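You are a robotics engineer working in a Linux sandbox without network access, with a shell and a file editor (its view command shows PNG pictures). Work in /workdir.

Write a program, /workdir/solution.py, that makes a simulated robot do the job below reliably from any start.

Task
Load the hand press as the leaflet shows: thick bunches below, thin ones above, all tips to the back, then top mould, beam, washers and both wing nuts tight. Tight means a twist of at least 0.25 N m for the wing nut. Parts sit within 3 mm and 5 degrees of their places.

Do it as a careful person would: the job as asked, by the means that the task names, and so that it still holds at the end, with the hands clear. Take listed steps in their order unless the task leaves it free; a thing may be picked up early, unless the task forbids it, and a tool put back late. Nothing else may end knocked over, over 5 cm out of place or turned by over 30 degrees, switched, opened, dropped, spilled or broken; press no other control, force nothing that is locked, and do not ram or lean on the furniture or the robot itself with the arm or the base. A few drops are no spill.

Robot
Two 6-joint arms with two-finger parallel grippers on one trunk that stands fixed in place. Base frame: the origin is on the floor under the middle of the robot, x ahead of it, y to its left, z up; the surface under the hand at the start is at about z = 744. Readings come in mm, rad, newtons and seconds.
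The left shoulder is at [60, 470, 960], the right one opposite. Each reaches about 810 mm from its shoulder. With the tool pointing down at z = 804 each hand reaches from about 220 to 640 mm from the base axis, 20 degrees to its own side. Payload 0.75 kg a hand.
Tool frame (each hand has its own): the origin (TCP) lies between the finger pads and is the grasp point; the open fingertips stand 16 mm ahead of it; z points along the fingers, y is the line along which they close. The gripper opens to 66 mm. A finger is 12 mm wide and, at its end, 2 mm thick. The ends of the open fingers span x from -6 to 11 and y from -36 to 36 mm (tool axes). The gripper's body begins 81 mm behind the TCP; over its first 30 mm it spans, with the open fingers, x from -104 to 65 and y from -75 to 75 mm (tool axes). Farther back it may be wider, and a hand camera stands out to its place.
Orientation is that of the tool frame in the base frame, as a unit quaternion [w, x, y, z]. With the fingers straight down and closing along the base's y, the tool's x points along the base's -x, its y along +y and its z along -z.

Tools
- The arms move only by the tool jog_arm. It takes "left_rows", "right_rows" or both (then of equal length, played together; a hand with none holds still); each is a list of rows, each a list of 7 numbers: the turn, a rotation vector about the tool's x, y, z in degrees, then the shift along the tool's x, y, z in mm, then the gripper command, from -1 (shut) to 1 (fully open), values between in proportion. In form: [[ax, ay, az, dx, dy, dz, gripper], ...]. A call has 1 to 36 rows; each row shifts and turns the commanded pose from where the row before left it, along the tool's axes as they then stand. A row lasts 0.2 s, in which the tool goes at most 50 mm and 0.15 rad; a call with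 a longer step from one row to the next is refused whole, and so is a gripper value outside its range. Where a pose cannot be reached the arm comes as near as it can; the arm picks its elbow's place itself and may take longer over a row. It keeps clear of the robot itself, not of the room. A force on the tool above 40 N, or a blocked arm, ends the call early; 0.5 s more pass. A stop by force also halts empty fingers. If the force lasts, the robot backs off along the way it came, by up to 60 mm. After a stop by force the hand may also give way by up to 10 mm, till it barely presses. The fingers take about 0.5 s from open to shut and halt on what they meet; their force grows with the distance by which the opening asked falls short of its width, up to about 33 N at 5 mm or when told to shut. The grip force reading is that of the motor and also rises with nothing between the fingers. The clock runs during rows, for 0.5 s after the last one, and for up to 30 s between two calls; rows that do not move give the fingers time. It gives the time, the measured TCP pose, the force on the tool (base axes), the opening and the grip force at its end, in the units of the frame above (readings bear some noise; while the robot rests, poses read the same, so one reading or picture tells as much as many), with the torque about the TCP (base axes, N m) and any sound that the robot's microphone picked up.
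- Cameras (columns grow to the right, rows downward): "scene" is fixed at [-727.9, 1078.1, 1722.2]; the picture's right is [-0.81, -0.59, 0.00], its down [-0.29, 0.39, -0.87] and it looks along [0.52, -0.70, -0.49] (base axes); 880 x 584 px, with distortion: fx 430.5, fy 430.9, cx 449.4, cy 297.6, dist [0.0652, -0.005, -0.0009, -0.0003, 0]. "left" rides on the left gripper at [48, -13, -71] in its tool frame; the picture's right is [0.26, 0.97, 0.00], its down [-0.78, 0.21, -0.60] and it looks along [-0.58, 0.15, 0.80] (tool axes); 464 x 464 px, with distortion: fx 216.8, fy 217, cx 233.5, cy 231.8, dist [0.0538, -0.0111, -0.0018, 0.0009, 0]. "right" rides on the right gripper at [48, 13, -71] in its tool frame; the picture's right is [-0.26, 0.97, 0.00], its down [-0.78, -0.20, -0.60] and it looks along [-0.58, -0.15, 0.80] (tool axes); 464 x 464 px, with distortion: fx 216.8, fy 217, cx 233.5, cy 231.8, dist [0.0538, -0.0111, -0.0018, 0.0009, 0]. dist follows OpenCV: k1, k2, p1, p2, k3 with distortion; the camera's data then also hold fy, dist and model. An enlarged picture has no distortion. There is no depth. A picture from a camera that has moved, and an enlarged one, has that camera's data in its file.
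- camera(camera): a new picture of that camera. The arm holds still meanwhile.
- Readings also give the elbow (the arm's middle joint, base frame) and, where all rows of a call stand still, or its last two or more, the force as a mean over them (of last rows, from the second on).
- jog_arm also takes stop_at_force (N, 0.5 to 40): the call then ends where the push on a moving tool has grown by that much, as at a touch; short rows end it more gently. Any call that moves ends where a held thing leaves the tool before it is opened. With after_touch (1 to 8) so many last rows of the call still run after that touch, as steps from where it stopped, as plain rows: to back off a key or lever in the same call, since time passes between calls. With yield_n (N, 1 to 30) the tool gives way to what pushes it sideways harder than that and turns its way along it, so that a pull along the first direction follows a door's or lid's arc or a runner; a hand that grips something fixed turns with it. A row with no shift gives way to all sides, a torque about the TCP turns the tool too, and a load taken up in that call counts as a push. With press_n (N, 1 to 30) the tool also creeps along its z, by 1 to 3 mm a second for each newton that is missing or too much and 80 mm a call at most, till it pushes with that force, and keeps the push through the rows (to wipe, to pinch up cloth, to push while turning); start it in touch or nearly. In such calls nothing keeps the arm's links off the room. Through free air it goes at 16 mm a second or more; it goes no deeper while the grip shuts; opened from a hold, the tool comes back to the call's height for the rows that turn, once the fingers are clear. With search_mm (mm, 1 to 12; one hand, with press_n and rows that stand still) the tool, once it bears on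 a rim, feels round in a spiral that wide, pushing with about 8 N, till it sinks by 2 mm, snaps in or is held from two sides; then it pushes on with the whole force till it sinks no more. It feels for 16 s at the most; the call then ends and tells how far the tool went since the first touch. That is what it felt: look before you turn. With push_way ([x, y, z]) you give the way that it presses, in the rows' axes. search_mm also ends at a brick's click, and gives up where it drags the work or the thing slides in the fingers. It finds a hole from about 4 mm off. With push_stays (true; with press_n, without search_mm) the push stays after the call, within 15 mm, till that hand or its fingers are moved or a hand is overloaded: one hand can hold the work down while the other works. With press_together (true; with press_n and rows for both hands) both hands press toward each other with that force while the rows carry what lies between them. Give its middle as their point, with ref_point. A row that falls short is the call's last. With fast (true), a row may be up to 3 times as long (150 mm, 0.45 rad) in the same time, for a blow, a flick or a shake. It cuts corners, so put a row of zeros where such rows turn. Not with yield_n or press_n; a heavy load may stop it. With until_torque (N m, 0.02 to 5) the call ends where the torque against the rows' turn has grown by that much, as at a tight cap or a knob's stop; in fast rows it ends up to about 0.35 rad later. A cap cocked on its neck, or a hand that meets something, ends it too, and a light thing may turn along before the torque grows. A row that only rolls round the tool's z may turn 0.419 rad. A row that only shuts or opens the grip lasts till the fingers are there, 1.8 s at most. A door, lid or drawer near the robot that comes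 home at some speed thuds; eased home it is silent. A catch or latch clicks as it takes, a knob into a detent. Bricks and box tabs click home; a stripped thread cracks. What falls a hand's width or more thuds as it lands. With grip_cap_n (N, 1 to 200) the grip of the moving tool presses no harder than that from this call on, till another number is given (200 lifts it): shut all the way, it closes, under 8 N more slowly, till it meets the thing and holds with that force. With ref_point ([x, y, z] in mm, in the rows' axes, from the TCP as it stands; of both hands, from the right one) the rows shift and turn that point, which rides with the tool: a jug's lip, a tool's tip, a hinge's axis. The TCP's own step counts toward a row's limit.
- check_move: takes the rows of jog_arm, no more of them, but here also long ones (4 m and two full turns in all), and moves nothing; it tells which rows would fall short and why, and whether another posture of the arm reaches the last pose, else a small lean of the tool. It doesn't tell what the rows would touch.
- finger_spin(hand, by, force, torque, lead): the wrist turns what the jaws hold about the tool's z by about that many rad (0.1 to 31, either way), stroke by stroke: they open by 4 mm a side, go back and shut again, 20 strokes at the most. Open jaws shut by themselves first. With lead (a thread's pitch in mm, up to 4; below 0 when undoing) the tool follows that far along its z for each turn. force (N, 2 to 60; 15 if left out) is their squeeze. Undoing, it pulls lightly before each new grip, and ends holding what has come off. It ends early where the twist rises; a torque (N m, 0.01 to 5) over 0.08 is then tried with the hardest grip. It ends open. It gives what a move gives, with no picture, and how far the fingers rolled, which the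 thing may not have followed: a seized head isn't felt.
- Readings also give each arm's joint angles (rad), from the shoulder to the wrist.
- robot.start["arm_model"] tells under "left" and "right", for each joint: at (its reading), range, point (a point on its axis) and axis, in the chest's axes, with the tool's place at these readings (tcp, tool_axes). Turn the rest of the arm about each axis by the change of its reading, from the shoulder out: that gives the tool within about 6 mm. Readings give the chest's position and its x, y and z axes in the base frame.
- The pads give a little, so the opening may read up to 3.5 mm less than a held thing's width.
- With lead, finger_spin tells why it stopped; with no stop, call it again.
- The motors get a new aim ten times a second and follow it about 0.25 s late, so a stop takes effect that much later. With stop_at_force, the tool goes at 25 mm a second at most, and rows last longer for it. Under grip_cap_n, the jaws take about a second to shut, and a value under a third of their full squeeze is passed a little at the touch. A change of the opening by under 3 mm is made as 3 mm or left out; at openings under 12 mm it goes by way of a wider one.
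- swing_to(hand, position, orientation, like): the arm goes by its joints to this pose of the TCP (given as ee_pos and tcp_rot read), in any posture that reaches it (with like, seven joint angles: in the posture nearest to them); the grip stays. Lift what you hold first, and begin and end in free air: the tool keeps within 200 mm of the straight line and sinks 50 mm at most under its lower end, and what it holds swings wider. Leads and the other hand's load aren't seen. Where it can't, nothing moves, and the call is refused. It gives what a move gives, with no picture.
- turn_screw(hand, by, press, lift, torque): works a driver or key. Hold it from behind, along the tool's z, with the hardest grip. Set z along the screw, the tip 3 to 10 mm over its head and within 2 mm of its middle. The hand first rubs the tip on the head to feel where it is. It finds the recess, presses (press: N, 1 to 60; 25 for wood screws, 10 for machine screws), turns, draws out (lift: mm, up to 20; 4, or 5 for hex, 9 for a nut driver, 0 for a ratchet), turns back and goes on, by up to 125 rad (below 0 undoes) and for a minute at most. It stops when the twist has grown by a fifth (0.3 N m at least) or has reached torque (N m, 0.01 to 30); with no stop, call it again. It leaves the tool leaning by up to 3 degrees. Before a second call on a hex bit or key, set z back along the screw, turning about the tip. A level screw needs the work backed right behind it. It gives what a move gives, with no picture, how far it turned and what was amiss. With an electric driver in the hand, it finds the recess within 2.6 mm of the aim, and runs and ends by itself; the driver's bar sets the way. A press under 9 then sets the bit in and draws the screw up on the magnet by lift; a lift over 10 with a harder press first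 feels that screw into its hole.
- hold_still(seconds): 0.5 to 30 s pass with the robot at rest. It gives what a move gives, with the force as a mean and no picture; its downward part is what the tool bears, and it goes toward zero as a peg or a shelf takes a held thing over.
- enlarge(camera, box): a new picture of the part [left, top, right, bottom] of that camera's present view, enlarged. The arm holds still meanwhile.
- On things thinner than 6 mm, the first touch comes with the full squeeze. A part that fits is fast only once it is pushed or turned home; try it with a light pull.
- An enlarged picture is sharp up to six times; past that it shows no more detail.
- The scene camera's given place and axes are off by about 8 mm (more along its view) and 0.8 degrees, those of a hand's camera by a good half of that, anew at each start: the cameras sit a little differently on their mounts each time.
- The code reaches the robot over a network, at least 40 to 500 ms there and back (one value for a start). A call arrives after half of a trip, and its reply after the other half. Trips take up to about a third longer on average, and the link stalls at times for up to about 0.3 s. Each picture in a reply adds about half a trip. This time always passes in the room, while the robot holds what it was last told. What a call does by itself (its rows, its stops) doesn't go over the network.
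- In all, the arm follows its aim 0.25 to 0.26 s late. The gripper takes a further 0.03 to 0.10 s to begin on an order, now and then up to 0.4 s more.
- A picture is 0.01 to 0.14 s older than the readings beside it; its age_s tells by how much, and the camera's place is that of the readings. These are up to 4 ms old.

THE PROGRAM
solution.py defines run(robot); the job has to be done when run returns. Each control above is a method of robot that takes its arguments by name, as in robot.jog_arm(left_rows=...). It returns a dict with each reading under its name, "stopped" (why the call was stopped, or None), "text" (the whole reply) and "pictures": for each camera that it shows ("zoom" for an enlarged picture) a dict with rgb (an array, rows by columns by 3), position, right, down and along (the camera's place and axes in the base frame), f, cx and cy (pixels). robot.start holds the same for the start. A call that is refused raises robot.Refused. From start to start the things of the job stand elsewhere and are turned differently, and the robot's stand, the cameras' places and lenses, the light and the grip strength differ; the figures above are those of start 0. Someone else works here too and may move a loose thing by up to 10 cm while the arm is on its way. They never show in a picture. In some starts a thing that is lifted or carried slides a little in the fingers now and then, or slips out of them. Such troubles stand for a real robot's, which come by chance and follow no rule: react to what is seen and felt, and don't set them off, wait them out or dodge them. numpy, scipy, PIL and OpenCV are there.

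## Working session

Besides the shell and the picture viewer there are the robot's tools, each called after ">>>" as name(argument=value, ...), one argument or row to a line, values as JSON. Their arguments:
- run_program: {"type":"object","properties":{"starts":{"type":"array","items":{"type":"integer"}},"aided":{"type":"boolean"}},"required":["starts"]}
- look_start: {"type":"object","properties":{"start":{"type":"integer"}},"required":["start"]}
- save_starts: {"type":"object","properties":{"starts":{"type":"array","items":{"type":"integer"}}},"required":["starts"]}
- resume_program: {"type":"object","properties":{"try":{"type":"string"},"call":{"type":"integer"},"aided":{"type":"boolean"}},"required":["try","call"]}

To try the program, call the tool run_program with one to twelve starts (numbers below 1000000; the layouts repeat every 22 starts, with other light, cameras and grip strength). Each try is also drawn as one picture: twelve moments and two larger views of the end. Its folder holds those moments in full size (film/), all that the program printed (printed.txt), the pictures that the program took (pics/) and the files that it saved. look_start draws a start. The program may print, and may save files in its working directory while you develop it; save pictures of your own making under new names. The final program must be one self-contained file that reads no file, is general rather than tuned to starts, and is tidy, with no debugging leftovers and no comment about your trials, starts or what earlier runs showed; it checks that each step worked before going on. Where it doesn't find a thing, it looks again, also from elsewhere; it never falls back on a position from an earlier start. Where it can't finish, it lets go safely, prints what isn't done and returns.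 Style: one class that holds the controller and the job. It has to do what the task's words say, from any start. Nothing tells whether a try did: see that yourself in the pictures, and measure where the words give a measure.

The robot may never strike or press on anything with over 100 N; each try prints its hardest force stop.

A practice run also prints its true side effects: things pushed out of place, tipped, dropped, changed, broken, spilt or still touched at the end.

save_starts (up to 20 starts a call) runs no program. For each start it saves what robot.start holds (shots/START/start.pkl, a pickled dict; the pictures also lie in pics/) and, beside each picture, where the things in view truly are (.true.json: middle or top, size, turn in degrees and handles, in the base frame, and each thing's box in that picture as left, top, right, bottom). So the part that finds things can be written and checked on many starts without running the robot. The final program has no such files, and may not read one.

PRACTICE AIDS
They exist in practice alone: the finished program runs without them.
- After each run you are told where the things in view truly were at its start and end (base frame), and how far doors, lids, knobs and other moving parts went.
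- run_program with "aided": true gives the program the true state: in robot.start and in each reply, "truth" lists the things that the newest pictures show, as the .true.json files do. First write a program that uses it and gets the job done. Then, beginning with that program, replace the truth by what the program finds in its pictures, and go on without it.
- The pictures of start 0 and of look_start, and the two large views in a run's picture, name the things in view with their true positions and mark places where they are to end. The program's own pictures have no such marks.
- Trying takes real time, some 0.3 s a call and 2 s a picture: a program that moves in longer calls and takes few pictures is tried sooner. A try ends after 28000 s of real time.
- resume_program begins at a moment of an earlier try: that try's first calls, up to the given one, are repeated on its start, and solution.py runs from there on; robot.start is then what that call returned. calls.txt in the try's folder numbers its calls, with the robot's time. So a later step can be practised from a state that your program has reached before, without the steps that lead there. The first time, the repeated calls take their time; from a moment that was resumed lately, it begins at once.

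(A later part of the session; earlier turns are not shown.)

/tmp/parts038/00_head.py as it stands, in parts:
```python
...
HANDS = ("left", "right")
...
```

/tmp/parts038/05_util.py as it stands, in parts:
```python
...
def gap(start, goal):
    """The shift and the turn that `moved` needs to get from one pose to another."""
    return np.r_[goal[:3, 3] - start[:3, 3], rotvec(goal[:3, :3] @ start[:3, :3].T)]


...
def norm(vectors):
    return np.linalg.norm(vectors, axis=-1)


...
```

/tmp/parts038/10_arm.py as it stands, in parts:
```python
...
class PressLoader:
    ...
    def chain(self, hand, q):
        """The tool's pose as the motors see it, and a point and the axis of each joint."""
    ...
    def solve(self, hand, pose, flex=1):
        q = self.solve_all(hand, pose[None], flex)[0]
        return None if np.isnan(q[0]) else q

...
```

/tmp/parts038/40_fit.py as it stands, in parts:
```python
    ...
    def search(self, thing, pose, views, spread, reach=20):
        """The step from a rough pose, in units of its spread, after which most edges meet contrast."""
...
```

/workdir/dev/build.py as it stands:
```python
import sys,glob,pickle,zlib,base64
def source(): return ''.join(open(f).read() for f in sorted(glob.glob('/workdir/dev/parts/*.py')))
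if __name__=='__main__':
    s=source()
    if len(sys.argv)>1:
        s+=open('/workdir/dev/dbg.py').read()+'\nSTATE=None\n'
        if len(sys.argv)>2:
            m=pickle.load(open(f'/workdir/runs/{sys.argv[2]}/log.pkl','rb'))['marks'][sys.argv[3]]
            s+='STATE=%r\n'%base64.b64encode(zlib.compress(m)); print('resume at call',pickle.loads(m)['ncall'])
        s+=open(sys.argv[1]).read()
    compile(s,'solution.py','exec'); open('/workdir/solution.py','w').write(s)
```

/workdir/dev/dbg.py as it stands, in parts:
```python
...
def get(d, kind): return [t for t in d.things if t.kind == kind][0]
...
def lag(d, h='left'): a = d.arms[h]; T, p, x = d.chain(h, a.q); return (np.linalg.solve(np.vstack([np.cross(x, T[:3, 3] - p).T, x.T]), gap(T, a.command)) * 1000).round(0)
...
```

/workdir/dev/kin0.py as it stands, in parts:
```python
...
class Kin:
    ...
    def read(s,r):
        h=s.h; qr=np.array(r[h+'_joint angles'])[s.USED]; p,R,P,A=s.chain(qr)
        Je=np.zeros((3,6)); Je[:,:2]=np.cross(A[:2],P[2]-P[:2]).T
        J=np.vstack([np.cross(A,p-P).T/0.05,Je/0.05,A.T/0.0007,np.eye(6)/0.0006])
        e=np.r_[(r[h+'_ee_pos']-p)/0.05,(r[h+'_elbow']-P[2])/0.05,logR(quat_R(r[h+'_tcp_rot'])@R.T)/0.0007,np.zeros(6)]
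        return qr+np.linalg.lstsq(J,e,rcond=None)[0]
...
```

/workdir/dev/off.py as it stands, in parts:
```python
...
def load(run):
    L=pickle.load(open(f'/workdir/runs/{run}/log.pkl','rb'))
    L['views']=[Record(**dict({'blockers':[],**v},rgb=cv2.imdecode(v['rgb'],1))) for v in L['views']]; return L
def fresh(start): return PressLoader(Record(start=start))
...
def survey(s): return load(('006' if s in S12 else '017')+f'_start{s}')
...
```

>>> run_program(
  starts=[17,4,12,8,3,2,18,1,10,6,11,16],
  aided=true,
)

```text
start 17: the program ran to its end; ended at 1805 s after 780 calls; force stops 44, the hardest at 40 N; side effects: none; picture: runs/038_start17/film.png
truly, at the start (base frame, mm): middle mould middle [419.0, 121.0, 745.0], turned -88.0 degrees; top mould middle [748.0, 539.0, 748.0], turned 81.0 degrees; press beam middle [587.0, 499.0, 741.0], turned -97.0 degrees; thick bunch middle [571.0, -122.0, 750.0], turned 0.0 degrees; thick bunch middle [571.0, -158.0, 750.0], turned 0.0 degrees; thick bunch middle [691.0, -54.0, 742.0], turned -101.0 degrees; thick bunch middle [365.0, -396.0, 742.0], turned -147.0 degrees; thick bunch middle [637.0, -435.0, 742.0], turned 49.0 degrees; thick bunch middle [571.0, -302.0, 750.0], turned 180.0 degrees; thin bunch middle [407.0, -118.0, 748.0], turned 177.0 degrees; thin bunch middle [404.0, -154.0, 748.0], turned -3.0 degrees; thin bunch middle [402.0, -190.0, 748.0], turned -3.0 degrees; thin bunch middle [286.0, -308.0, 740.0], turned -90.0 degrees; thin bunch middle [398.0, -262.0, 748.0], turned -3.0 degrees; thin bunch middle [396.0, -298.0, 748.0], turned -3.0 degrees; press washer middle [374.0, 404.0, 749.0], turned -94.0 degrees
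truly, at the end (base frame, mm): middle mould middle [607.0, 100.0, 781.0], turned -93.0 degrees; top mould middle [754.0, 542.0, 748.0], turned 85.0 degrees; press beam middle [587.0, 499.0, 741.0], turned -97.0 degrees; thin bunch middle [609.0, 152.0, 793.0], turned -3.0 degrees; thin bunch middle [608.0, 117.0, 793.0], turned -3.0 degrees; thin bunch middle [603.0, 47.0, 793.0], turned -3.0 degrees; thin bunch middle [602.0, 12.0, 793.0], turned -3.0 degrees; thin bunch middle [605.0, 82.0, 793.0], turned -3.0 degrees; thin bunch middle [612.0, 187.0, 793.0], turned -3.0 degrees; press washer middle [374.0, 404.0, 749.0], turned -94.0 degrees; press washer middle [370.0, 349.0, 749.0], turned -94.0 degrees; wing nut middle [483.0, 524.0, 744.0], turned 6.0 degrees; wing nut middle [464.0, 609.0, 744.0], turned -114.0 degrees; wing nut board middle [376.0, 444.0, 741.0], turned -94.0 degrees; thin bunch board middle [401.0, -208.0, 738.0], turned -93.0 degrees
Stopped: stopped in row 5 (left hand): the force on the tool passed its limit at 40 N (the readings are from after the stop); the commanded pose is now the measured one. Not done: loading a top mould, loading a beam, loading a washer, loading a washer, loading a wing nut, loading a wing nut, tightening the wing nuts.

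start 4: the program ran to its end; ended at 3700 s after 1559 calls; force stops 28, the hardest at 53 N; side effects: none; picture: runs/038_start4/film.png
truly, at the start (base frame, mm): middle mould middle [345.0, 57.0, 749.0], turned -84.0 degrees; top mould middle [542.0, 510.0, 752.0], turned -84.0 degrees; press beam middle [382.0, 485.0, 745.0], turned -87.0 degrees; thick bunch middle [558.0, -164.0, 754.0], turned 6.0 degrees; thick bunch middle [570.0, -103.0, 746.0], turned 174.0 degrees; thick bunch middle [604.0, -417.0, 746.0], turned -158.0 degrees; thick bunch middle [569.0, -272.0, 754.0], turned 6.0 degrees; thick bunch middle [573.0, -308.0, 754.0], turned 6.0 degrees; thick bunch middle [577.0, -343.0, 754.0], turned -174.0 degrees; thin bunch middle [393.0, -470.0, 744.0], turned -46.0 degrees; thin bunch middle [364.0, -217.0, 752.0], turned 2.0 degrees; thin bunch middle [365.0, -253.0, 752.0], turned 2.0 degrees; thin bunch middle [366.0, -289.0, 752.0], turned -178.0 degrees; thin bunch middle [394.0, -127.0, 744.0], turned 176.0 degrees; thin bunch middle [368.0, -361.0, 752.0], turned 2.0 degrees; press washer middle [294.0, 384.0, 753.0], turned -85.0 degrees
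truly, at the end (base frame, mm): middle mould middle [543.0, 80.0, 784.0], turned -84.0 degrees; top mould middle [542.0, 81.0, 814.0], turned -84.0 degrees; press beam middle [543.0, 81.0, 841.0], turned 96.0 degrees; press washer middle [556.0, -50.0, 853.0], turned -23.0 degrees; press washer middle [530.0, 211.0, 853.0], turned 58.0 degrees; wing nut middle [557.0, -50.0, 866.0], turned -118.0 degrees; wing nut middle [530.0, 211.0, 866.0], turned -1.0 degrees; wing nut board middle [291.0, 424.0, 745.0], turned -85.0 degrees; thin bunch board middle [365.0, -271.0, 742.0], turned -88.0 degrees; thick bunch board middle [567.0, -253.0, 743.0], turned -84.0 degrees
The press is loaded and both wing nuts are tight.

start 12: the program ran to its end; ended at 4128 s after 1766 calls; force stops 39, the hardest at 40 N; side effects: none; picture: runs/038_start12/film.png
truly, at the start (base frame, mm): middle mould middle [452.0, 102.0, 748.0], turned -103.0 degrees; top mould middle [713.0, 441.0, 751.0], turned -108.0 degrees; press beam middle [569.0, 465.0, 744.0], turned -103.0 degrees; thick bunch middle [411.0, -113.0, 745.0], turned 170.0 degrees; thick bunch middle [598.0, -138.0, 745.0], turned -3.0 degrees; thick bunch middle [573.0, -324.0, 753.0], turned -8.0 degrees; thick bunch middle [500.0, -442.0, 745.0], turned 69.0 degrees; thick bunch middle [413.0, -437.0, 745.0], turned -112.0 degrees; thick bunch middle [565.0, -359.0, 753.0], turned 172.0 degrees; thin bunch middle [413.0, -154.0, 751.0], turned 172.0 degrees; thin bunch middle [408.0, -190.0, 751.0], turned -8.0 degrees; thin bunch middle [403.0, -226.0, 751.0], turned -8.0 degrees; thin bunch middle [397.0, -261.0, 751.0], turned 172.0 degrees; thin bunch middle [392.0, -297.0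, 751.0], turned -8.0 degrees; thin bunch middle [387.0, -332.0, 751.0], turned -8.0 degrees; press washer middle [454.0, 391.0, 752.0], turned -98.0 degrees
truly, at the end (base frame, mm): middle mould middle [637.0, 60.0, 783.0], turned -98.0 degrees; top mould middle [638.0, 60.0, 813.0], turned -98.0 degrees; press beam middle [637.0, 59.0, 840.0], turned 81.0 degrees; press washer middle [656.0, 189.0, 852.0], turned -67.0 degrees; wing nut middle [657.0, 190.0, 865.0], turned 161.0 degrees; wing nut middle [618.0, -70.0, 865.0], turned 36.0 degrees; wing nut board middle [460.0, 430.0, 744.0], turned -98.0 degrees; thin bunch board middle [401.0, -241.0, 741.0], turned -98.0 degrees; thick bunch board middle [578.0, -269.0, 742.0], turned -98.0 degrees
The press is loaded and both wing nuts are tight.

start 8: the program ran to its end; ended at 1461 s after 600 calls; force stops 47, the hardest at 40 N; side effects: none; picture: runs/038_start8/film.png
truly, at the start (base frame, mm): middle mould middle [452.0, -10.0, 750.0], turned -98.0 degrees; top mould middle [738.0, 398.0, 754.0], turned 83.0 degrees; press beam middle [529.0, 347.0, 747.0], turned -102.0 degrees; thick bunch middle [666.0, -241.0, 751.0], turned 25.0 degrees; thick bunch middle [596.0, -321.0, 756.0], turned -5.0 degrees; thick bunch middle [394.0, -526.0, 748.0], turned -10.0 degrees; thick bunch middle [488.0, -258.0, 756.0], turned 96.0 degrees; thick bunch middle [586.0, -429.0, 756.0], turned -5.0 degrees; thick bunch middle [583.0, -464.0, 756.0], turned 175.0 degrees; thin bunch middle [309.0, -346.0, 745.0], turned -95.0 degrees; thin bunch middle [417.0, -305.0, 753.0], turned -5.0 degrees; thin bunch middle [413.0, -341.0, 753.0], turned -5.0 degrees; thin bunch middle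 [327.0, -119.0, 745.0], turned -100.0 degrees; thin bunch middle [407.0, -413.0, 753.0], turned -5.0 degrees; thin bunch middle [404.0, -448.0, 753.0], turned -5.0 degrees; press washer middle [428.0, 277.0, 755.0], turned -95.0 degrees
truly, at the end (base frame, mm): middle mould middle [630.0, -43.0, 786.0], turned -95.0 degrees; top mould middle [740.0, 398.0, 754.0], turned 86.0 degrees; press beam middle [529.0, 347.0, 747.0], turned -102.0 degrees; thin bunch middle [622.0, -129.0, 799.0], turned -5.0 degrees; thin bunch middle [634.0, 9.0, 799.0], turned -5.0 degrees; thin bunch middle [631.0, -25.0, 799.0], turned -5.0 degrees; thin bunch middle [625.0, -95.0, 799.0], turned -5.0 degrees; thin bunch middle [637.0, 45.0, 799.0], turned -5.0 degrees; thin bunch middle [628.0, -60.0, 799.0], turned -5.0 degrees; press washer middle [428.0, 277.0, 755.0], turned -95.0 degrees; press washer middle [424.0, 222.0, 755.0], turned -95.0 degrees; wing nut middle [440.0, 493.0, 749.0], turned -179.0 degrees; wing nut middle [658.0, 170.0, 749.0], turned -5.0 degrees; thin bunch board middle [412.0, -358.0, 744.0], turned -95.0 degrees; wing nut board middle [432.0, 317.0, 747.0], turned -95.0 degrees; thick bunch board middle [591.0, -375.0, 745.0], turned -95.0 degrees
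Stopped: stopped in row 5 (left hand): the force on the tool passed its limit at 40 N (the readings are from after the stop); the commanded pose is now the measured one. Not done: loading a top mould, loading a beam, loading a washer, loading a washer, loading a wing nut, loading a wing nut, tightening the wing nuts.

start 3: the program ran to its end; ended at 4817 s after 1711 calls; force stops 14, the hardest at 40 N; side effects: none; picture: runs/038_start3/film.png
truly, at the start (base frame, mm): middle mould middle [388.0, 60.0, 759.0], turned -102.0 degrees; top mould middle [631.0, 360.0, 763.0], turned 82.0 degrees; press beam middle [510.0, 431.0, 756.0], turned -106.0 degrees; thick bunch middle [579.0, -242.0, 764.0], turned 177.0 degrees; thick bunch middle [500.0, -268.0, 764.0], turned -13.0 degrees; thick bunch middle [528.0, -521.0, 756.0], turned 20.0 degrees; thick bunch middle [484.0, -339.0, 764.0], turned -13.0 degrees; thick bunch middle [311.0, -469.0, 756.0], turned -25.0 degrees; thick bunch middle [469.0, -409.0, 764.0], turned 167.0 degrees; thin bunch middle [337.0, -184.0, 762.0], turned 172.0 degrees; thin bunch middle [229.0, -179.0, 754.0], turned 87.0 degrees; thin bunch middle [327.0, -255.0, 762.0], turned -8.0 degrees; thin bunch middle [535.0, -187.0, 754.0], turned -12.0 degrees; thin bunch middle [317.0, -326.0, 762.0], turned -8.0 degrees; thin bunch middle [192.0, -338.0, 754.0], turned -97.0 degrees; press washer middle [411.0, 346.0, 763.0], turned -103.0 degrees
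truly, at the end (base frame, mm): middle mould middle [571.0, 4.0, 795.0], turned -103.0 degrees; top mould middle [571.0, 4.0, 825.0], turned -102.0 degrees; press beam middle [571.0, 5.0, 852.0], turned 77.0 degrees; press washer middle [599.0, 131.0, 863.0], turned -28.0 degrees; wing nut middle [599.0, 132.0, 876.0], turned -40.0 degrees; wing nut middle [542.0, -124.0, 876.0], turned -71.0 degrees; wing nut board middle [420.0, 385.0, 756.0], turned -103.0 degrees; thick bunch board middle [488.0, -322.0, 753.0], turned -102.0 degrees; thin bunch board middle [326.0, -272.0, 752.0], turned -97.0 degrees
The press is loaded and both wing nuts are tight.

start 2: the program ran to its end; ended at 3937 s after 1505 calls; force stops 20, the hardest at 40 N; side effects: none; picture: runs/038_start2/film.png
truly, at the start (base frame, mm): middle mould middle [390.0, 78.0, 743.0], turned -101.0 degrees; top mould middle [699.0, 461.0, 747.0], turned -180.0 degrees; press beam middle [469.0, 449.0, 740.0], turned -83.0 degrees; thick bunch middle [590.0, -102.0, 740.0], turned -169.0 degrees; thick bunch middle [571.0, -178.0, 748.0], turned -2.0 degrees; thick bunch middle [570.0, -214.0, 748.0], turned 178.0 degrees; thick bunch middle [414.0, -209.0, 749.0], turned -2.0 degrees; thick bunch middle [567.0, -286.0, 748.0], turned -2.0 degrees; thick bunch middle [566.0, -322.0, 748.0], turned 178.0 degrees; thin bunch middle [392.0, -136.0, 746.0], turned 178.0 degrees; thin bunch middle [391.0, -172.0, 746.0], turned -2.0 degrees; thin bunch middle [397.0, -422.0, 738.0], turned 165.0 degrees; thin bunch middle [280.0, -343.0, 738.0], turned -93.0 degrees; thin bunch middle [388.0, -280.0, 746.0], turned -2.0 degrees; thin bunch middle [386.0, -316.0, 746.0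], turned -2.0 degrees; press washer middle [370.0, 410.0, 747.0], turned -92.0 degrees
truly, at the end (base frame, mm): middle mould middle [589.0, 102.0, 779.0], turned -92.0 degrees; top mould middle [589.0, 103.0, 809.0], turned -92.0 degrees; press beam middle [590.0, 101.0, 836.0], turned -92.0 degrees; press washer middle [586.0, -28.0, 847.0], turned 176.0 degrees; press washer middle [595.0, 233.0, 847.0], turned -10.0 degrees; wing nut middle [594.0, 233.0, 861.0], turned 50.0 degrees; wing nut middle [586.0, -29.0, 861.0], turned 102.0 degrees; wing nut board middle [371.0, 450.0, 740.0], turned -92.0 degrees; thin bunch board middle [389.0, -229.0, 737.0], turned -92.0 degrees
The press is loaded and both wing nuts are tight.

start 18: the program ran to its end; ended at 3143 s after 1331 calls; force stops 22, the hardest at 40 N; side effects: none; picture: runs/038_start18/film.png
truly, at the start (base frame, mm): middle mould middle [430.0, 39.0, 756.0], turned -92.0 degrees; top mould middle [651.0, 472.0, 760.0], turned 94.0 degrees; press beam middle [517.0, 408.0, 753.0], turned -89.0 degrees; thick bunch middle [604.0, -210.0, 761.0], turned -2.0 degrees; thick bunch middle [671.0, -170.0, 753.0], turned -2.0 degrees; thick bunch middle [602.0, -282.0, 761.0], turned 178.0 degrees; thick bunch middle [743.0, -455.0, 753.0], turned -44.0 degrees; thick bunch middle [600.0, -354.0, 761.0], turned -2.0 degrees; thick bunch middle [599.0, -390.0, 761.0], turned 178.0 degrees; thin bunch middle [424.0, -205.0, 759.0], turned 178.0 degrees; thin bunch middle [423.0, -241.0, 759.0], turned -2.0 degrees; thin bunch middle [439.0, -162.0, 751.0], turned 172.0 degrees; thin bunch middle [421.0, -313.0, 759.0], turned 178.0 degrees; thin bunch middle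 [447.0, -488.0, 751.0], turned -53.0 degrees; thin bunch middle [330.0, -451.0, 751.0], turned -99.0 degrees; press washer middle [415.0, 382.0, 760.0], turned -91.0 degrees
truly, at the end (base frame, mm): middle mould middle [620.0, 34.0, 792.0], turned -92.0 degrees; top mould middle [621.0, 35.0, 822.0], turned -92.0 degrees; press beam middle [621.0, 34.0, 849.0], turned -92.0 degrees; press washer middle [625.0, 165.0, 860.0], turned -171.0 degrees; press washer middle [617.0, -97.0, 860.0], turned -18.0 degrees; wing nut middle [617.0, -97.0, 874.0], turned -154.0 degrees; wing nut middle [624.0, 165.0, 874.0], turned -173.0 degrees; wing nut board middle [415.0, 423.0, 753.0], turned -91.0 degrees; thin bunch board middle [421.0, -296.0, 750.0], turned -92.0 degrees; thick bunch board middle [601.0, -301.0, 750.0], turned -92.0 degrees
The press is loaded and both wing nuts are tight.

start 1: the program ran to its end; ended at 1609 s after 734 calls; force stops 1, the hardest at 40 N; side effects: none; picture: runs/038_start1/film.png
truly, at the start (base frame, mm): middle mould middle [374.0, 61.0, 744.0], turned -91.0 degrees; top mould middle [644.0, 465.0, 748.0], turned 96.0 degrees; press beam middle [461.0, 433.0, 741.0], turned -91.0 degrees; thick bunch middle [599.0, -142.0, 741.0], turned 4.0 degrees; thick bunch middle [550.0, -229.0, 749.0], turned -4.0 degrees; thick bunch middle [548.0, -265.0, 749.0], turned 176.0 degrees; thick bunch middle [627.0, -468.0, 741.0], turned 155.0 degrees; thick bunch middle [543.0, -337.0, 749.0], turned -4.0 degrees; thick bunch middle [247.0, -346.0, 741.0], turned -107.0 degrees; thin bunch middle [356.0, -144.0, 739.0], turned 177.0 degrees; thin bunch middle [332.0, -216.0, 747.0], turned -8.0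 degrees; thin bunch middle [418.0, -454.0, 739.0], turned 24.0 degrees; thin bunch middle [366.0, -290.0, 747.0], turned 176.0 degrees; thin bunch middle [363.0, -326.0, 747.0], turned -4.0 degrees; thin bunch middle [361.0, -362.0, 747.0], turned -4.0 degrees; press washer middle [368.0, 381.0, 748.0], turned -93.0 degrees
truly, at the end (base frame, mm): middle mould middle [429.0, -30.0, 768.0], turned -105.0 degrees; top mould middle [644.0, 465.0, 748.0], turned 96.0 degrees; press beam middle [461.0, 433.0, 741.0], turned -91.0 degrees; thick bunch middle [577.0, 33.0, 767.0], turned -4.0 degrees; thick bunch middle [582.0, 138.0, 767.0], turned -4.0 degrees; thick bunch middle [578.0, 68.0, 767.0], turned -4.0 degrees; thick bunch middle [575.0, -2.0, 767.0], turned -4.0 degrees; thick bunch middle [580.0, 103.0, 767.0], turned -4.0 degrees; thick bunch middle [572.0, -37.0, 767.0], turned -4.0 degrees; thin bunch middle [356.0, -155.0, 739.0], turned 178.0 degrees; thin bunch middle [274.0, -246.0, 744.0], turned -29.0 degrees; thin bunch middle [418.0, -454.0, 739.0], turned 24.0 degrees; thin bunch middle [366.0, -290.0, 747.0], turned 176.0 degrees; thin bunch middle [363.0, -326.0, 747.0], turned -4.0 degrees; thin bunch middle [361.0, -362.0, 747.0], turned -4.0 degrees; press washer middle [368.0, 381.0, 748.0], turned -93.0 degrees
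Stopped: the middle mould is nowhere to be seen. Not done: loading a middle mould, loading a thin bunch, loading a thin bunch, loading a thin bunch, loading a thin bunch, loading a thin bunch, loading a thin bunch, loading a top mould, loading a beam, loading a washer, loading a washer, loading a wing nut, loading a wing nut, tightening the wing nuts.

start 10: the program ran to its end; ended at 3251 s after 1273 calls; force stops 23, the hardest at 52 N; side effects: none; picture: runs/038_start10/film.png
truly, at the start (base frame, mm): middle mould middle [361.0, 146.0, 758.0], turned -100.0 degrees; top mould middle [701.0, 494.0, 762.0], turned 2.0 degrees; press beam middle [439.0, 503.0, 755.0], turned -90.0 degrees; thick bunch middle [573.0, -92.0, 763.0], turned 1.0 degrees; thick bunch middle [412.0, -386.0, 755.0], turned -127.0 degrees; thick bunch middle [574.0, -164.0, 763.0], turned -179.0 degrees; thick bunch middle [561.0, -381.0, 755.0], turned -126.0 degrees; thick bunch middle [576.0, -236.0, 763.0], turned 1.0 degrees; thick bunch middle [576.0, -272.0, 763.0], turned -179.0 degrees; thin bunch middle [383.0, -106.0, 761.0], turned 179.0 degrees; thin bunch middle [382.0, -142.0, 761.0], turned -1.0 degrees; thin bunch middle [381.0, -178.0, 761.0], turned -1.0 degrees; thin bunch middle [380.0, -214.0, 761.0], turned 179.0 degrees; thin bunch middle [379.0, -250.0, 761.0], turned -1.0 degrees; thin bunch middle [316.0, -392.0, 753.0], turned -69.0 degrees; press washer middle [326.0, 477.0, 763.0], turned -98.0 degrees
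truly, at the end (base frame, mm): middle mould middle [553.0, 130.0, 794.0], turned -93.0 degrees; top mould middle [553.0, 129.0, 824.0], turned -93.0 degrees; press beam middle [554.0, 130.0, 851.0], turned 87.0 degrees; press washer middle [546.0, -1.0, 862.0], turned 115.0 degrees; press washer middle [561.0, 260.0, 862.0], turned 109.0 degrees; wing nut middle [547.0, -1.0, 876.0], turned 104.0 degrees; wing nut middle [561.0, 261.0, 876.0], turned -131.0 degrees; wing nut board middle [331.0, 516.0, 755.0], turned -98.0 degrees; thin bunch board middle [380.0, -197.0, 752.0], turned -92.0 degrees
The press is loaded and both wing nuts are tight.

start 6: the program ran to its end; ended at 3007 s after 1259 calls; force stops 10, the hardest at 40 N; side effects: none; picture: runs/038_start6/film.png
truly, at the start (base frame, mm): middle mould middle [312.0, 60.0, 746.0], turned 121.0 degrees; top mould middle [523.0, 543.0, 750.0], turned -98.0 degrees; press beam middle [355.0, 480.0, 743.0], turned 100.0 degrees; thick bunch middle [529.0, -135.0, 751.0], turned 9.0 degrees; thick bunch middle [630.0, -121.0, 743.0], turned -82.0 degrees; thick bunch middle [540.0, -207.0, 751.0], turned -171.0 degrees; thick bunch middle [546.0, -242.0, 751.0], turned 9.0 degrees; thick bunch middle [578.0, -404.0, 743.0], turned -147.0 degrees; thick bunch middle [557.0, -313.0, 751.0], turned -171.0 degrees; thin bunch middle [362.0, -160.0, 749.0], turned -175.0 degrees; thin bunch middle [365.0, -196.0, 749.0], turned 5.0 degrees; thin bunch middle [368.0, -231.0, 749.0], turned 5.0 degrees; thin bunch middle [416.0, -405.0, 741.0], turned 174.0 degrees; thin bunch middle [374.0, -303.0, 749.0], turned 5.0 degrees; thin bunch middle [377.0, -339.0, 749.0], turned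 5.0 degrees; press washer middle [251.0, 347.0, 750.0], turned -93.0 degrees
truly, at the end (base frame, mm): middle mould middle [517.0, 109.0, 782.0], turned -82.0 degrees; top mould middle [517.0, 108.0, 812.0], turned -82.0 degrees; press beam middle [518.0, 108.0, 839.0], turned -82.0 degrees; press washer middle [535.0, -21.0, 850.0], turned 36.0 degrees; wing nut middle [500.0, 239.0, 863.0], turned -166.0 degrees; wing nut middle [535.0, -20.0, 863.0], turned 98.0 degrees; wing nut board middle [253.0, 387.0, 743.0], turned -94.0 degrees; thin bunch board middle [369.0, -248.0, 739.0], turned -85.0 degrees; thick bunch board middle [549.0, -233.0, 740.0], turned -80.0 degrees
The press is loaded and both wing nuts are tight.

start 11: the program ran to its end; ended at 2812 s after 1169 calls; force stops 31, the hardest at 62 N; side effects: none; picture: runs/038_start11/film.png
truly, at the start (base frame, mm): middle mould middle [343.0, 44.0, 762.0], turned -80.0 degrees; top mould middle [515.0, 431.0, 766.0], turned -90.0 degrees; press beam middle [368.0, 432.0, 759.0], turned -84.0 degrees; thick bunch middle [634.0, -111.0, 764.0], turned -129.0 degrees; thick bunch middle [668.0, -194.0, 767.0], turned 2.0 degrees; thick bunch middle [670.0, -230.0, 767.0], turned -178.0 degrees; thick bunch middle [557.0, -444.0, 759.0], turned -130.0 degrees; thick bunch middle [673.0, -302.0, 767.0], turned 2.0 degrees; thick bunch middle [748.0, -386.0, 764.0], turned 117.0 degrees; thin bunch middle [412.0, -144.0, 757.0], turned -177.0 degrees; thin bunch middle [387.0, -227.0, 765.0], turned 6.0 degrees; thin bunch middle [391.0, -263.0, 765.0], turned 6.0 degrees; thin bunch middle [394.0, -298.0, 765.0], turned -174.0 degrees; thin bunch middle [398.0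, -334.0, 765.0], turned 6.0 degrees; thin bunch middle [285.0, -271.0, 757.0], turned 88.0 degrees; press washer middle [290.0, 377.0, 766.0], turned -89.0 degrees
truly, at the end (base frame, mm): middle mould middle [545.0, 73.0, 798.0], turned -84.0 degrees; top mould middle [546.0, 72.0, 828.0], turned -84.0 degrees; press beam middle [546.0, 73.0, 855.0], turned -84.0 degrees; press washer middle [559.0, -57.0, 866.0], turned -35.0 degrees; wing nut middle [559.0, -57.0, 879.0], turned 89.0 degrees; wing nut board middle [291.0, 415.0, 759.0], turned -88.0 degrees; thin bunch board middle [392.0, -281.0, 755.0], turned -84.0 degrees
The press is loaded and both wing nuts are tight.

start 16: the program ran to its end; ended at 1074 s after 501 calls; force stops 0; side effects: none; picture: runs/038_start16/film.png
truly, at the start (base frame, mm): middle mould middle [362.0, -25.0, 746.0], turned -87.0 degrees; top mould middle [550.0, 333.0, 750.0], turned 94.0 degrees; press beam middle [406.0, 369.0, 743.0], turned -95.0 degrees; thick bunch middle [513.0, -234.0, 751.0], turned 6.0 degrees; thick bunch middle [698.0, -248.0, 743.0], turned -91.0 degrees; thick bunch middle [521.0, -305.0, 751.0], turned -174.0 degrees; thick bunch middle [627.0, -488.0, 743.0], turned 20.0 degrees; thick bunch middle [528.0, -377.0, 751.0], turned 6.0 degrees; thick bunch middle [532.0, -413.0, 751.0], turned -174.0 degrees; thin bunch middle [353.0, -253.0, 749.0], turned -179.0 degrees; thin bunch middle [248.0, -240.0, 741.0], turned -88.0 degrees; thin bunch middle [353.0, -325.0, 749.0], turned 1.0 degrees; thin bunch middle [354.0, -361.0, 749.0], turned -179.0 degrees; thin bunch middle [393.0, -551.0, 741.0], turned 27.0 degrees; thin bunch middle [354.0, -433.0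, 749.0], turned 1.0 degrees; press washer middle [288.0, 286.0, 750.0], turned -87.0 degrees
truly, at the end (base frame, mm): middle mould middle [362.0, -25.0, 746.0], turned -87.0 degrees; top mould middle [550.0, 333.0, 750.0], turned 94.0 degrees; press beam middle [406.0, 369.0, 743.0], turned -95.0 degrees; thick bunch middle [513.0, -234.0, 751.0], turned 6.0 degrees; thick bunch middle [698.0, -248.0, 743.0], turned -91.0 degrees; thick bunch middle [454.0, 51.0, 779.0], turned -13.0 degrees; thick bunch middle [627.0, -488.0, 743.0], turned 20.0 degrees; thick bunch middle [528.0, -377.0, 752.0], turned 6.0 degrees; thick bunch middle [532.0, -413.0, 751.0], turned -174.0 degrees; thin bunch middle [353.0, -253.0, 749.0], turned -179.0 degrees; thin bunch middle [248.0, -240.0, 741.0], turned -88.0 degrees; thin bunch middle [353.0, -325.0, 749.0], turned 1.0 degrees; thin bunch middle [354.0, -361.0, 749.0], turned -179.0 degrees; thin bunch middle [393.0, -551.0, 741.0], turned 27.0 degrees; thin bunch middle [354.0, -433.0, 749.0], turned 1.0 degrees; press washer middle [288.0, 286.0, 750.0], turned -87.0 degrees
Stopped: the hand is held up. Not done: loading a thick bunch, loading a thick bunch, loading a thick bunch, loading a thick bunch, loading a thick bunch, loading a thick bunch, loading a middle mould, loading a thin bunch, loading a thin bunch, loading a thin bunch, loading a thin bunch, loading a thin bunch, loading a thin bunch, loading a top mould, loading a beam, loading a washer, loading a washer, loading a wing nut, loading a wing nut, tightening the wing nuts.
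```

```bash
cd /workdir/dev; for s in 17 4 12 8 3 2 18 1 10 6 11 16; do echo -n "$s: $(grep -c 'STOPPED.*force' /workdir/runs/035_start$s/log.txt 2>/dev/null) -> $(grep -c 'STOPPED.*force' /workdir/runs/038_start$s/log.txt) | "; N=9 ./tr 038_start$s | sed 's/the force on the tool passed its limit[^;]*/FORCE/g'; done
```

```text
17: 0 -> 44 | [174] thickbu after hover: the thick bunch has moved; [576] thinbun after SEAT: the thin bunch is not in its place; [607] thinbun after SEAT: the thin bunch is not in its place; [654] topmoul after shut: r5  at 40 N; [678] topmoul after shut: r5  at 40 N; [704] topmoul after shut: r6  at 40 N; [724] topmoul after shut: r5  at 40 N; [746] topmoul after shut: r8  at 40 N; [769] topmoul after shut: r4  at 40 N; 
4: 0 -> 28 | [77] thickbu after SEAT: the thick bunch is not in its place; [92] thickbu after shut: the fingers missed the thick bunch; [337] thickbu after inspect: the thick bunch is nowhere to be seen; [427] middlem after shut: r15 SLIP; 
12: 2 -> 39 | [214] thickbu after SEAT: the thick bunch is not in its place; [250] thickbu after hover: the thick bunch has moved; [345] middlem after shut: r4 SLIP; [463] thinbun after shut: r6 SLIP; [676] beam0.9 after shut: the hand is held up; [1138] wingnut after stroke: the hand is held up; [1209] wingnut after hold: r4 SLIP; [1365] wingnut after stroke: the hand is held up; 
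8: 0 -> 47 | [334] thinbun after SEAT: the thin bunch is not in its place; [479] topmoul after shut: r6  at 40 N; [502] topmoul after shut: r5  at 40 N; [525] topmoul after shut: r5  at 40 N; [548] topmoul after shut: r5  at 40 N; [552] topmoul after shut: r13  at 40 N; [571] topmoul after shut: r5  at 40 N; [593] topmoul after shut: r5  at 40 N; 
3: 0 -> 14 | [148] thickbu after shut: r5 SLIP; [542] thinbun after inspect: the thin bunch is nowhere to be seen; [627] thinbun after inspect: the thin bunch is nowhere to be seen; [712] thinbun after inspect: the thin bunch is nowhere to be seen; [812] thinbun after ODD: the arm fell short; [826] thinbun after ODD: the arm fell short; [839] thinbun after shut: r10 SLIP; [914] topmoul after lower: the hand is held up; [946] topmoul after lower: the hand is held up; 
2: 45 -> 20 | [474] thinbun after SEAT: the thin bunch is not in its place; [545] thinbun after SEAT: the thin bunch is not in its place; [661] topmoul after shut: r15 SLIP; [700] topmoul after lower: r7 the arm was blocked; [872] wingnut after stroke: the hand is held up; [903] wingnut after stroke: the hand is held up; [972] wingnut after stroke: the hand is held up; [984] wingnut after GAUGE: the hand is held up; [1049] wingnut after stroke: the hand is held up; 
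18: 36 -> 22 | [995] wingnut after lower: the wing nut has slipped out; 
1: 3 -> 1 | [77] thickbu after SEAT: the thick bunch is not in its place; [307] middlem after ODD: r24 SLIP; [326] middlem after ODD: r13 SLIP; [408] middlem after inspect: the middle mould is nowhere to be seen; [487] middlem after inspect: the middle mould is nowhere to be seen; [572] middlem after inspect: the middle mould is nowhere to be seen; [652] middlem after inspect: the middle mould is nowhere to be seen; [732] middlem after inspect: the middle mould is nowhere to be seen; 
10: 30 -> 23 | [61] thickbu after hover: the thick bunch has moved; [244] thickbu after inspect: the thick bunch is nowhere to be seen; [284] thickbu after shut: the hand is held up; [660] thinbun after SEAT: the thin bunch is not in its place; [960] wingnut after hold: the hand is held up; [1204] wingnut after stroke: the hand is held up; 
6:  -> 10 | [263] thickbu after hold: the hand is held up; [299] thickbu after hold: the hand is held up; [350] middlem after shut: r1 SLIP; [363] middlem after ODD: r36 SLIP; [914] wingnut after stroke: the hand is held up; 
11:  -> 31 | [539] topmoul after hover: the top mould has moved; [829] wingnut after lower: the wing nut has slipped out; [1081] wingnut after GAUGE: the hand is held up; 
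16:  -> 0 | [67] thickbu after shut: r8 SLIP; [152] thickbu after inspect: the thick bunch is nowhere to be seen; [236] thickbu after inspect: the thick bunch is nowhere to be seen; [320] thickbu after inspect: the thick bunch is nowhere to be seen; [404] thickbu after inspect: the thick bunch is nowhere to be seen; [488] thickbu after inspect: the thick bunch is nowhere to be seen; [500] thickbu after hover: the hand is held up; 
```

```bash
cd /workdir/dev; ./lr 038_start17 636 662 | cut -c1-150; ./w1 038_start17 648 658; cat w1.py
```

```text
[636] inspect top mould 1.0 137 [0.38 0.03 0.02] 0.97 42.34
[636] plan left 57.7 False [0 6.27 33.56] [735.5 549.8 731.7 81.8 -0.8 -1]
[640] hover 0.97 84 [-1.63 0.19 -0.09] [41.52 -0.21]
[645] at grasp [0.69 -0.05 2.16 0 0 -0]
[646] shut 25.8 32.7
[647] STOPPED stopped in row 4 (left hand):  at 40 N
[648] STOPPED stopped in row 5 (left hand):  at 40 N
[649] STOPPED stopped in row 5 (left hand):  at 40 N
[651] STOPPED stopped in row 2 (left hand):  at 40 N
[652] STOPPED stopped in row 5 (left hand):  at 40 N
[653] STOPPED stopped in row 5 (left hand):  at 40 N
[654] STOPPED stopped in row 5 (left hand):  at 40 N
[654] TROUBLE stopped in row 5 (left hand):  at 40 N
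[655] STOPPED stopped in row 18 (left hand):  at 40 N
[659] at put 0 [1.5 -0.1 1.7 -3.8 -8.7 0.2] [42.38 0.09]
648 l [-445 100 37] z [0.1 .6 -.8] q [-.17 1 1.09 -2.6 -.51 -.71] cmd [21 5 80] F [6 0 -2] 25.8 top mo:-3.2 beam:18.8 STOP
649 l [-446 98 37] z [0.1 .6 -.8] q [-.17 1 1.1 -2.6 -.52 -.71] cmd [24 5 81] F [4 0 -2] 25.8 top mo:-3.3 beam:19.8 STOP
650 l [-445 100 42] z [0.1 .6 -.8] q [-.17 .99 1.1 -2.61 -.51 -.7] cmd [25 5 81] F [20 4 -24] 25.8 top mo:-3.2 beam:23.5 
651 l [-444 99 39] z [0.1 .6 -.8] q [-.17 .99 1.09 -2.61 -.53 -.69] cmd [0 -153 227] F [6 0 -2] 25.8 top mo:-4.6 beam:22.4 STOP
652 l [-442 94 44] z [0.1 .6 -.8] q [-.17 .99 1.06 -2.68 -.62 -.61] cmd [5 -153 221] F [8 1 -2] 25.8 top mo:-4.5 STOP
653 l [-438 90 57] z [0.1 .5 -.8] q [-.17 .99 .99 -2.74 -.76 -.53] cmd [2 -158 214] F [6 1 -1] 25.5 top mo:8.1 STOP
654 l [-436 82 60] z [0.1 .5 -.9] q [-.17 .98 .96 -2.78 -.85 -.48] cmd [12 -182 214] F [8 3 -2] 25.5 top mo:10.4 STOP
655 l [-445 96 37] z [0.1 .6 -.8] q [-.17 .99 1.11 -2.63 -.51 -.68] cmd [26 5 78] F [-6 -2 -1] 25.8 top mo:-3.8 beam:21.0 STOP
656 l [-445 101 43] z [0.1 .6 -.8] q [-.17 .99 1.1 -2.6 -.51 -.7] cmd [24 7 77] F [17 4 -22] 25.5 top mo:-3.6 beam:24.2 
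657 l [-448 107 44] z [0.1 .7 -.7] q [-.17 1 1.09 -2.56 -.47 -.74] cmd [13 3 22] F [-17 -3 2] 25.5 top mo:-.2 beam:20.1 
658 l [-448 109 39] z [0.1 .7 -.7] q [-.17 1.01 1.08 -2.55 -.47 -.75] cmd [12 3 19] F [-17 -4 4] 25.8 top mo:-.1 beam:14.9 
"""w1.py run lo hi: per call tool pose in press frame, room, nearest thing"""
from off import *
L=load(sys.argv[1]); lo,hi=map(int,sys.argv[2:4])
n0=[v.n for v in L['views'] if v.n<=lo][-1]; d,v=scene(L,n0); prev={h:d.arms[h].q.copy() for h in HANDS}
for e in L['log']:
    if n0<e['n']<=hi:
        d.reading=e['r'] if 'left_ee_pos' in e['r'] else d.reading
        for h in HANDS: d.arms[h].q=e['q'][h]
        for h in HANDS:
            if np.abs(e['q'][h]-prev[h]).max()>.002 and e['n']>=lo:
                T=d.tool(h); q=e['q'][h]; P=apply(T,np.vstack([d.fingers(d.opening(h)),PALM_SKIN]))
                who=sorted((round(d.clearance(P,placed(x.shape.solids,x.pose)),1),x.kind) for x in d.things)[:2]
                g=gap(d.chain(h,q)[0],e['cmd'][h])
                print(e['n'],h[0],apply(inverse(d.press.pose),T[:3,3]).round(),'z',(T[:3,2]@d.press.pose[:3,:3]).round(1),'q',q,'cmd',g[:3].round(),'F',np.round(d.reading[h+'_wrist_force']),d.opening(h),*[f'{k[:6]}:{c}' for c,k in who if c<25],'STOP' if e['r'].get('stopped') else '')
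            prev[h]=e['q'][h].copy()
```

```bash
cd /workdir/dev; cat > m1.py <<'E'
from off import *
import re
out=[]
for run in sorted(glob.glob('/workdir/runs/03[3-8]_*')):
    run=os.path.basename(run)
    try: L=load(run); d=fresh(survey(0)['start'])
    except Exception as e: continue
    txt=open(f'/workdir/runs/{run}/log.txt').read(); kind=None; E={e['n']:e for e in L['log']}; seen=0
    for l in txt.split('\n'):
        if 'inspect' in l: kind=l.split()[3]
        if ' shut ' in l and kind in('top','middle'):
            n=int(l[1:].split()[0])
            if n+1 not in E: continue
            h=max(HANDS,key=lambda h:E[n]['r'][h+'_grasp_force']); q=E[n]['q'][h]; T,J,_=d.chain(h,q); r=norm((np.vstack([J[2:4],T[:3,3]])-J[0])[:,:2])
            k=n+1
            while E[k]['r'].get('stopped') and k+1 in E: k+=1
            q2=E[k]['q'][h]; d.arms[h].q=q2; T2,p,x=d.chain(h,q2); lag=np.linalg.solve(np.vstack([np.cross(x,T2[:3,3]-p).T,x.T]),gap(T2,E[k]['cmd'][h]))*1000
            if r[2]>560 and seen<2: seen+=1; out.append((r[2],run,kind,r.round(),q[1:3],'stops',k-n-1,'rose',round(T2[2,3]-T[2,3]),'dq',((q2-q)[1:3]*1000).round(),'lag',lag[1:3].round(),np.round(E[k]['r'][h+'_wrist_force'])))
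for o in sorted(out,key=lambda o:o[0]): print(*o[1:])
E
./py m1.py
```

```text
035_start18 middle [264. 470. 562.] [0.84 1.54] stops 0 rose 37 dq [-86.  15.] lag [-51.   1.] [  7. -14. -14.]
038_start18 top [282. 566. 569.] [0.98 0.92] stops 0 rose 34 dq [-51. -18.] lag [-64. -13.] [  1.   3. -13.]
035_start8 middle [275. 505. 573.] [0.92 1.35] stops 0 rose 37 dq [-78.  12.] lag [-56.   2.] [  9.  18. -15.]
035_start19 top [279. 523. 575.] [0.95 1.24] stops 0 rose 35 dq [-72.  12.] lag [-59.  -1.] [ 20.   2. -14.]
033_start0 top [281. 563. 581.] [0.97 0.95] stops 0 rose 36 dq [-48. -31.] lag [-67.  -2.] [  3.  -1. -14.]
038_start3 top [280. 563. 586.] [0.96 0.95] stops 0 rose 40 dq [-58. -26.] lag [-55. -11.] [  3.  -1. -12.]
035_start1 top [284. 564. 587.] [1.   0.95] stops 0 rose 35 dq [-54. -15.] lag [-66.  -8.] [  4.   0. -14.]
038_start8 middle [288. 514. 590.] [1.03 1.26] stops 0 rose 37 dq [-84.  35.] lag [-57.  -2.] [  9.  17. -16.]
038_start18 top [252. 495. 591.] [0.77 1.42] stops 0 rose 39 dq [-68. -15.] lag [-60.  -8.] [  3.  -1. -13.]
035_start12 middle [263. 475. 592.] [0.84 1.52] stops 0 rose 35 dq [-75.   6.] lag [-63.   6.] [  9. -13. -15.]
035_start18 top [297. 593. 595.] [1.14 0.61] stops 1 rose 15 dq [-10. -32.] lag [-118.   27.] [ 22.   1. -16.]
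038_start4 middle [264. 502. 599.] [0.85 1.38] stops 0 rose 36 dq [-74.   3.] lag [-57.  -4.] [  9. -13. -14.]
035_start5 top [288. 557. 610.] [1.03 1.  ] stops 0 rose 22 dq [-42.   2.] lag [-93.  10.] [ 26.  -0. -19.]
035_start5 top [289. 560. 611.] [1.04 0.97] stops 1 rose 23 dq [-50.  14.] lag [-60. -10.] [18. -2. -8.]
038_start2 top [280. 510. 629.] [0.96 1.31] stops 0 rose 37 dq [-80.  15.] lag [-61.   4.] [ 18.   2. -17.]
038_start12 top [282. 488. 659.] [0.98 1.41] stops 0 rose 41 dq [-90.  27.] lag [-59.   3.] [ 16.   1. -17.]
035_start12 top [282. 489. 659.] [0.98 1.4 ] stops 0 rose 40 dq [-83.  23.] lag [-66.   8.] [ 16.   0. -17.]
035_start1 middle [283. 555. 663.] [0.98 1.02] stops 0 rose 0 dq [-0. -0.] lag [-2. -8.] [-6.  6.  5.]
038_start17 top [287. 546. 665.] [1.02 1.08] stops 3 rose 6 dq [-28.  14.] lag [-126.   14.] [ 20.   4. -24.]
038_start17 top [288. 547. 666.] [1.03 1.07] stops 2 rose 4 dq [-27.  15.] lag [-128.   19.] [ 18.   3. -24.]
038_start2 top [280. 488. 666.] [0.96 1.41] stops 1 rose 25 dq [-69.  28.] lag [-84.   8.] [ 18.  -3. -18.]
038_start1 middle [281. 506. 677.] [0.97 1.33] stops 1 rose 22 dq [-64.  30.] lag [-87.   2.] [  5. -13. -18.]
038_start8 top [285. 547. 681.] [1.   1.08] stops 3 rose 1 dq [-18.   7.] lag [-138.   25.] [ 21.  -2. -21.]
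```

```bash
cd /workdir/dev; cat > f1.py <<'E'
from off import *
import re,collections
d=fresh(survey(0)['start'])
for run in sys.argv[1:]:
    L=load(run); E={e['n']:e for e in L['log']}; G=collections.defaultdict(list); kind=last=''
    for l in open(f'/workdir/runs/{run}/log.txt'):
        w=l.split()
        if len(w)<3 or l[0]!='[': continue
        if w[2]=='inspect': kind=w[3]
        if w[2]=='STOPPED' and 'force' in l:
            n=int(w[0][1:]); h='left' if 'left' in l else 'right'; G[kind,last,h[0]].append((n,*E[n]['q'][h][[1,2,4]],int(re.search(r'at (\d+) N',l)[1])))
        elif w[2] not in('STOPPED','TROUBLE','ODD'): last=w[2]
    print(run,*['%s/%s/%s x%d @%d q%s %d;'%(*k,len(v),v[0][0],np.median(v,0)[1:4].round(2),max(x[4] for x in v)) for k,v in G.items()])
E
./py f1.py 038_start{4,12,11,10,18,2,3,6}
```

```text
038_start4 wing/tw/l x15 @875 q[0.68 1.17 1.27] 53; wing/hover/l x1 @953 q[0.51 2.34 0.98] 40; wing/tw/r x12 @1154 q[0.82 0.99 0.81] 43;
038_start12 wing/stroke/l x2 @992 q[1.   0.81 1.05] 40; wing/tw/l x7 @993 q[0.88 0.94 0.85] 40; wing/GAUGE/r x2 @1224 q[0.93 0.92 0.71] 40; wing/tw/r x13 @1225 q[0.91 0.95 0.62] 40; wing/stroke/r x15 @1247 q[0.97 0.87 0.75] 40;
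038_start11 wing/tw/l x13 @731 q[0.66 1.14 1.29] 62; wing/hold/l x1 @821 q[ 1.    0.77 -0.72] 40; wing/stroke/r x5 @857 q[0.89 0.88 1.  ] 40; wing/tw/r x12 @858 q[0.81 0.97 0.83] 40;
038_start10 top/shut/l x1 @699 q[0.83 0.87 1.58] 40; wing/tw/l x19 @849 q[0.69 1.12 1.32] 52; wing/stroke/r x1 @1195 q[1.01 0.8  0.96] 40; wing/tw/r x2 @1196 q[0.96 0.85 0.87] 40;
038_start18 top/over/l x1 @552 q[ 0.92  0.96 -0.8 ] 40; wing/stroke/l x1 @798 q[0.78 1.01 0.81] 40; wing/GAUGE/r x1 @1016 q[0.82 0.97 0.68] 40; wing/stroke/r x9 @1045 q[0.94 0.85 0.92] 40; wing/tw/r x10 @1046 q[0.88 0.95 0.77] 40;
038_start2 top/shut/l x1 @677 q[ 0.95  1.43 -0.33] 40; wing/tw/r x5 @1110 q[0.93 0.92 0.63] 40; wing/GAUGE/r x1 @1154 q[0.97 0.88 0.75] 40; wing/stroke/r x5 @1188 q[0.91 0.94 0.62] 40; wing/stroke/l x3 @1208 q[0.98 0.84 0.41] 40; wing/GAUGE/l x1 @1384 q[1.05 0.82 0.51] 40; wing/tw/l x4 @1385 q[1.02 0.82 0.43] 40;
038_start3 top/lower/l x10 @915 q[0.85 1.01 0.75] 40; wing/tw/l x3 @1599 q[0.8  0.99 0.85] 40; wing/stroke/l x1 @1695 q[1.04 0.67 1.25] 40;
038_start6 wing/GAUGE/r x2 @878 q[0.87 0.95 0.81] 40; wing/tw/r x3 @929 q[0.84 0.98 0.72] 40; wing/stroke/r x1 @965 q[0.91 0.91 0.91] 40; wing/stroke/l x1 @1099 q[1.05 0.79 0.9 ] 40; wing/tw/l x3 @1100 q[0.93 0.92 0.77] 40;
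```

```bash
cd /workdir/dev; ./py f1.py 035_start{19,5,7}; ./lr 038_start11 718 800 | cut -c1-130
```

```text
035_start19 wing/stroke/l x1 @668 q[0.74 1.06 1.07] 40; wing/tw/r x10 @912 q[0.83 0.99 0.95] 40; wing/stroke/r x3 @966 q[0.79 1.03 0.89] 40; wing/GAUGE/r x1 @1000 q[0.8  1.03 0.88] 40;
035_start5 top/shut/l x6 @541 q[0.97 1.01 1.1 ] 40; wing/GAUGE/r x2 @882 q[0.91 0.93 0.71] 40; wing/tw/r x15 @883 q[0.9  0.95 0.67] 40; wing/stroke/r x5 @911 q[0.94 0.91 0.78] 40; wing/tw/l x3 @1137 q[1.   0.87 0.57] 40;
035_start7 wing/tw/l x13 @673 q[0.92 0.93 0.74] 40; wing/GAUGE/r x1 @1084 q[0.93 0.9  0.71] 40; wing/tw/r x5 @1085 q[0.91 0.94 0.64] 40;
[719] tw 9.07 0.03 18.3 1.13 [0 1 -0] [15.8, -8.4, 2.3]
[720] tw 8.52 0.06 18.0 1.15 [0 0 1] [18.2, -10.6, 0.9]
[721] tw 7.95 0.09 17.7 1.74 [-2 1 1] [6.5, -3.7, -0.5]
[724] nut 0.84 72 [0.1 -0.2 0.3 2.1 1.4 -65.1] 126.62
[724] stroke left 1 lag -14.0 [4 4 34] 304 18.6 308 7.79 False
[730] tw 7.79 0.17 11.4 1.12 [-13 -4 1] [1.2, -3.2, 8.0]
[731] STOPPED stopped in row 17 (left hand):  at 40 N
[731] tw 7.24 0.0 10.5 1.14 [-8 11 0] [11.7, -5.6, 6.2]
[732] STOPPED stopped in row 4 (left hand):  at 40 N
[732] tw 6.99 -0.09 3.6 1.15 [-8 14 -0] [7.5, -3.8, 6.2]
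[733] STOPPED stopped in row 4 (left hand):  at 40 N
[733] tw 6.96 -0.13 3.6 1.13 [-6 15 -0] [12.0, -6.0, 7.2]
[736] nut 0.95 90 [-0.1 0.1 0.5 -1.5 4.4 13] 125.94
[736] stroke left 1 lag -2.0 [34 4 34] 344 18.3 206 6.93 False
[741] tw 6.93 0.03 17.1 1.13 [-4 0 3] [5.0, -4.1, 4.1]
[742] tw 6.38 0.08 16.8 1.08 [2 2 3] [17.2, -9.6, 4.1]
[743] tw 5.82 0.16 17.1 1.74 [-1 1 3] [4.0, -4.0, 2.8]
[746] nut 0.86 73 [0.1 -0.2 0.6 1.6 -0.1 -13.5] 124.66
[746] stroke left 1 lag -16.0 [18 4 34] 332 18.3 333 5.55 False
[752] tw 5.55 0.18 11.7 1.12 [-12 -3 1] [-12.2, 4.2, 4.3]
[753] STOPPED stopped in row 16 (left hand):  at 40 N
[753] tw 5.0 0.03 10.8 1.15 [-9 11 0] [9.3, -5.0, 5.2]
[754] STOPPED stopped in row 4 (left hand):  at 40 N
[754] tw 4.76 -0.1 3.9 1.14 [-9 13 0] [-12.3, 7.5, 3.8]
[755] STOPPED stopped in row 3 (left hand):  at 40 N
[755] tw 4.73 -0.09 3.6 1.14 [-7 14 0] [5.4, -2.8, 5.2]
[758] nut 0.93 88 [-0.2 0.1 0.5 -1.8 3.4 -8.9] 123.7
[758] stroke left 1 lag -0.0 [34 4 34] 344 17.7 204 4.7 False
[764] tw 4.7 0.06 17.4 1.13 [-4 0 2] [11.9, -7.7, 3.7]
[765] tw 4.15 0.06 17.1 1.07 [2 2 2] [12.5, -7.5, 1.4]
[766] tw 3.58 0.11 17.1 1.75 [-2 1 3] [5.1, -4.6, 1.9]
[769] nut 0.82 71 [0 -0.1 0.5 1.3 0.2 -24.3] 122.31
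[769] stroke left 1 lag -16.0 [26 4 34] 336 18.0 337 3.29 False
[772] nut 0.95 82 [-0.2 0 -0.1 -0.3 0.5 3.5] 121.64
[772] GAUGE 3.14
[778] tw 3.14 0.23 11.7 1.13 [-12 -3 1] [-7.0, -0.1, 8.5]
[779] STOPPED stopped in row 17 (left hand):  at 40 N
[779] tw 2.59 0.01 10.8 1.15 [-8 11 1] [10.6, -4.9, 4.9]
[780] STOPPED stopped in row 3 (left hand):  at 40 N
[780] tw 2.34 -0.02 5.4 1.15 [-7 14 0] [5.0, -2.0, 2.7]
[781] STOPPED stopped in row 3 (left hand):  at 40 N
[781] tw 2.3 -0.12 3.6 1.14 [-5 15 0] [12.6, -6.2, 6.5]
[784] nut 0.91 86 [-0.1 0 0.7 0.7 4.9 13.4] 121.51
[784] stroke left 1 lag -2.0 [34 4 34] 344 17.1 209 2.27 False
[789] tw 2.27 0.07 18.0 1.13 [-3 0 0] [11.4, -6.9, 0.7]
[790] tw 1.72 0.11 17.7 1.11 [1 1 2] [19.8, -11.6, 0.2]
[791] tw 1.16 0.08 17.7 1.74 [-1 1 1] [4.5, -4.9, 0.7]
[794] nut 0.78 66 [0.1 -0.2 0.1 1.8 0.8 -45.7] 119.52
[794] stroke left 1 lag -15.0 [10 4 34] 328 18.9 331 0.89 False
[797] nut 0.92 80 [-0.1 0 -0.3 -0.8 3.3 -1.3] 119.09
[797] GAUGE 0.59
[797] MARK 18
```

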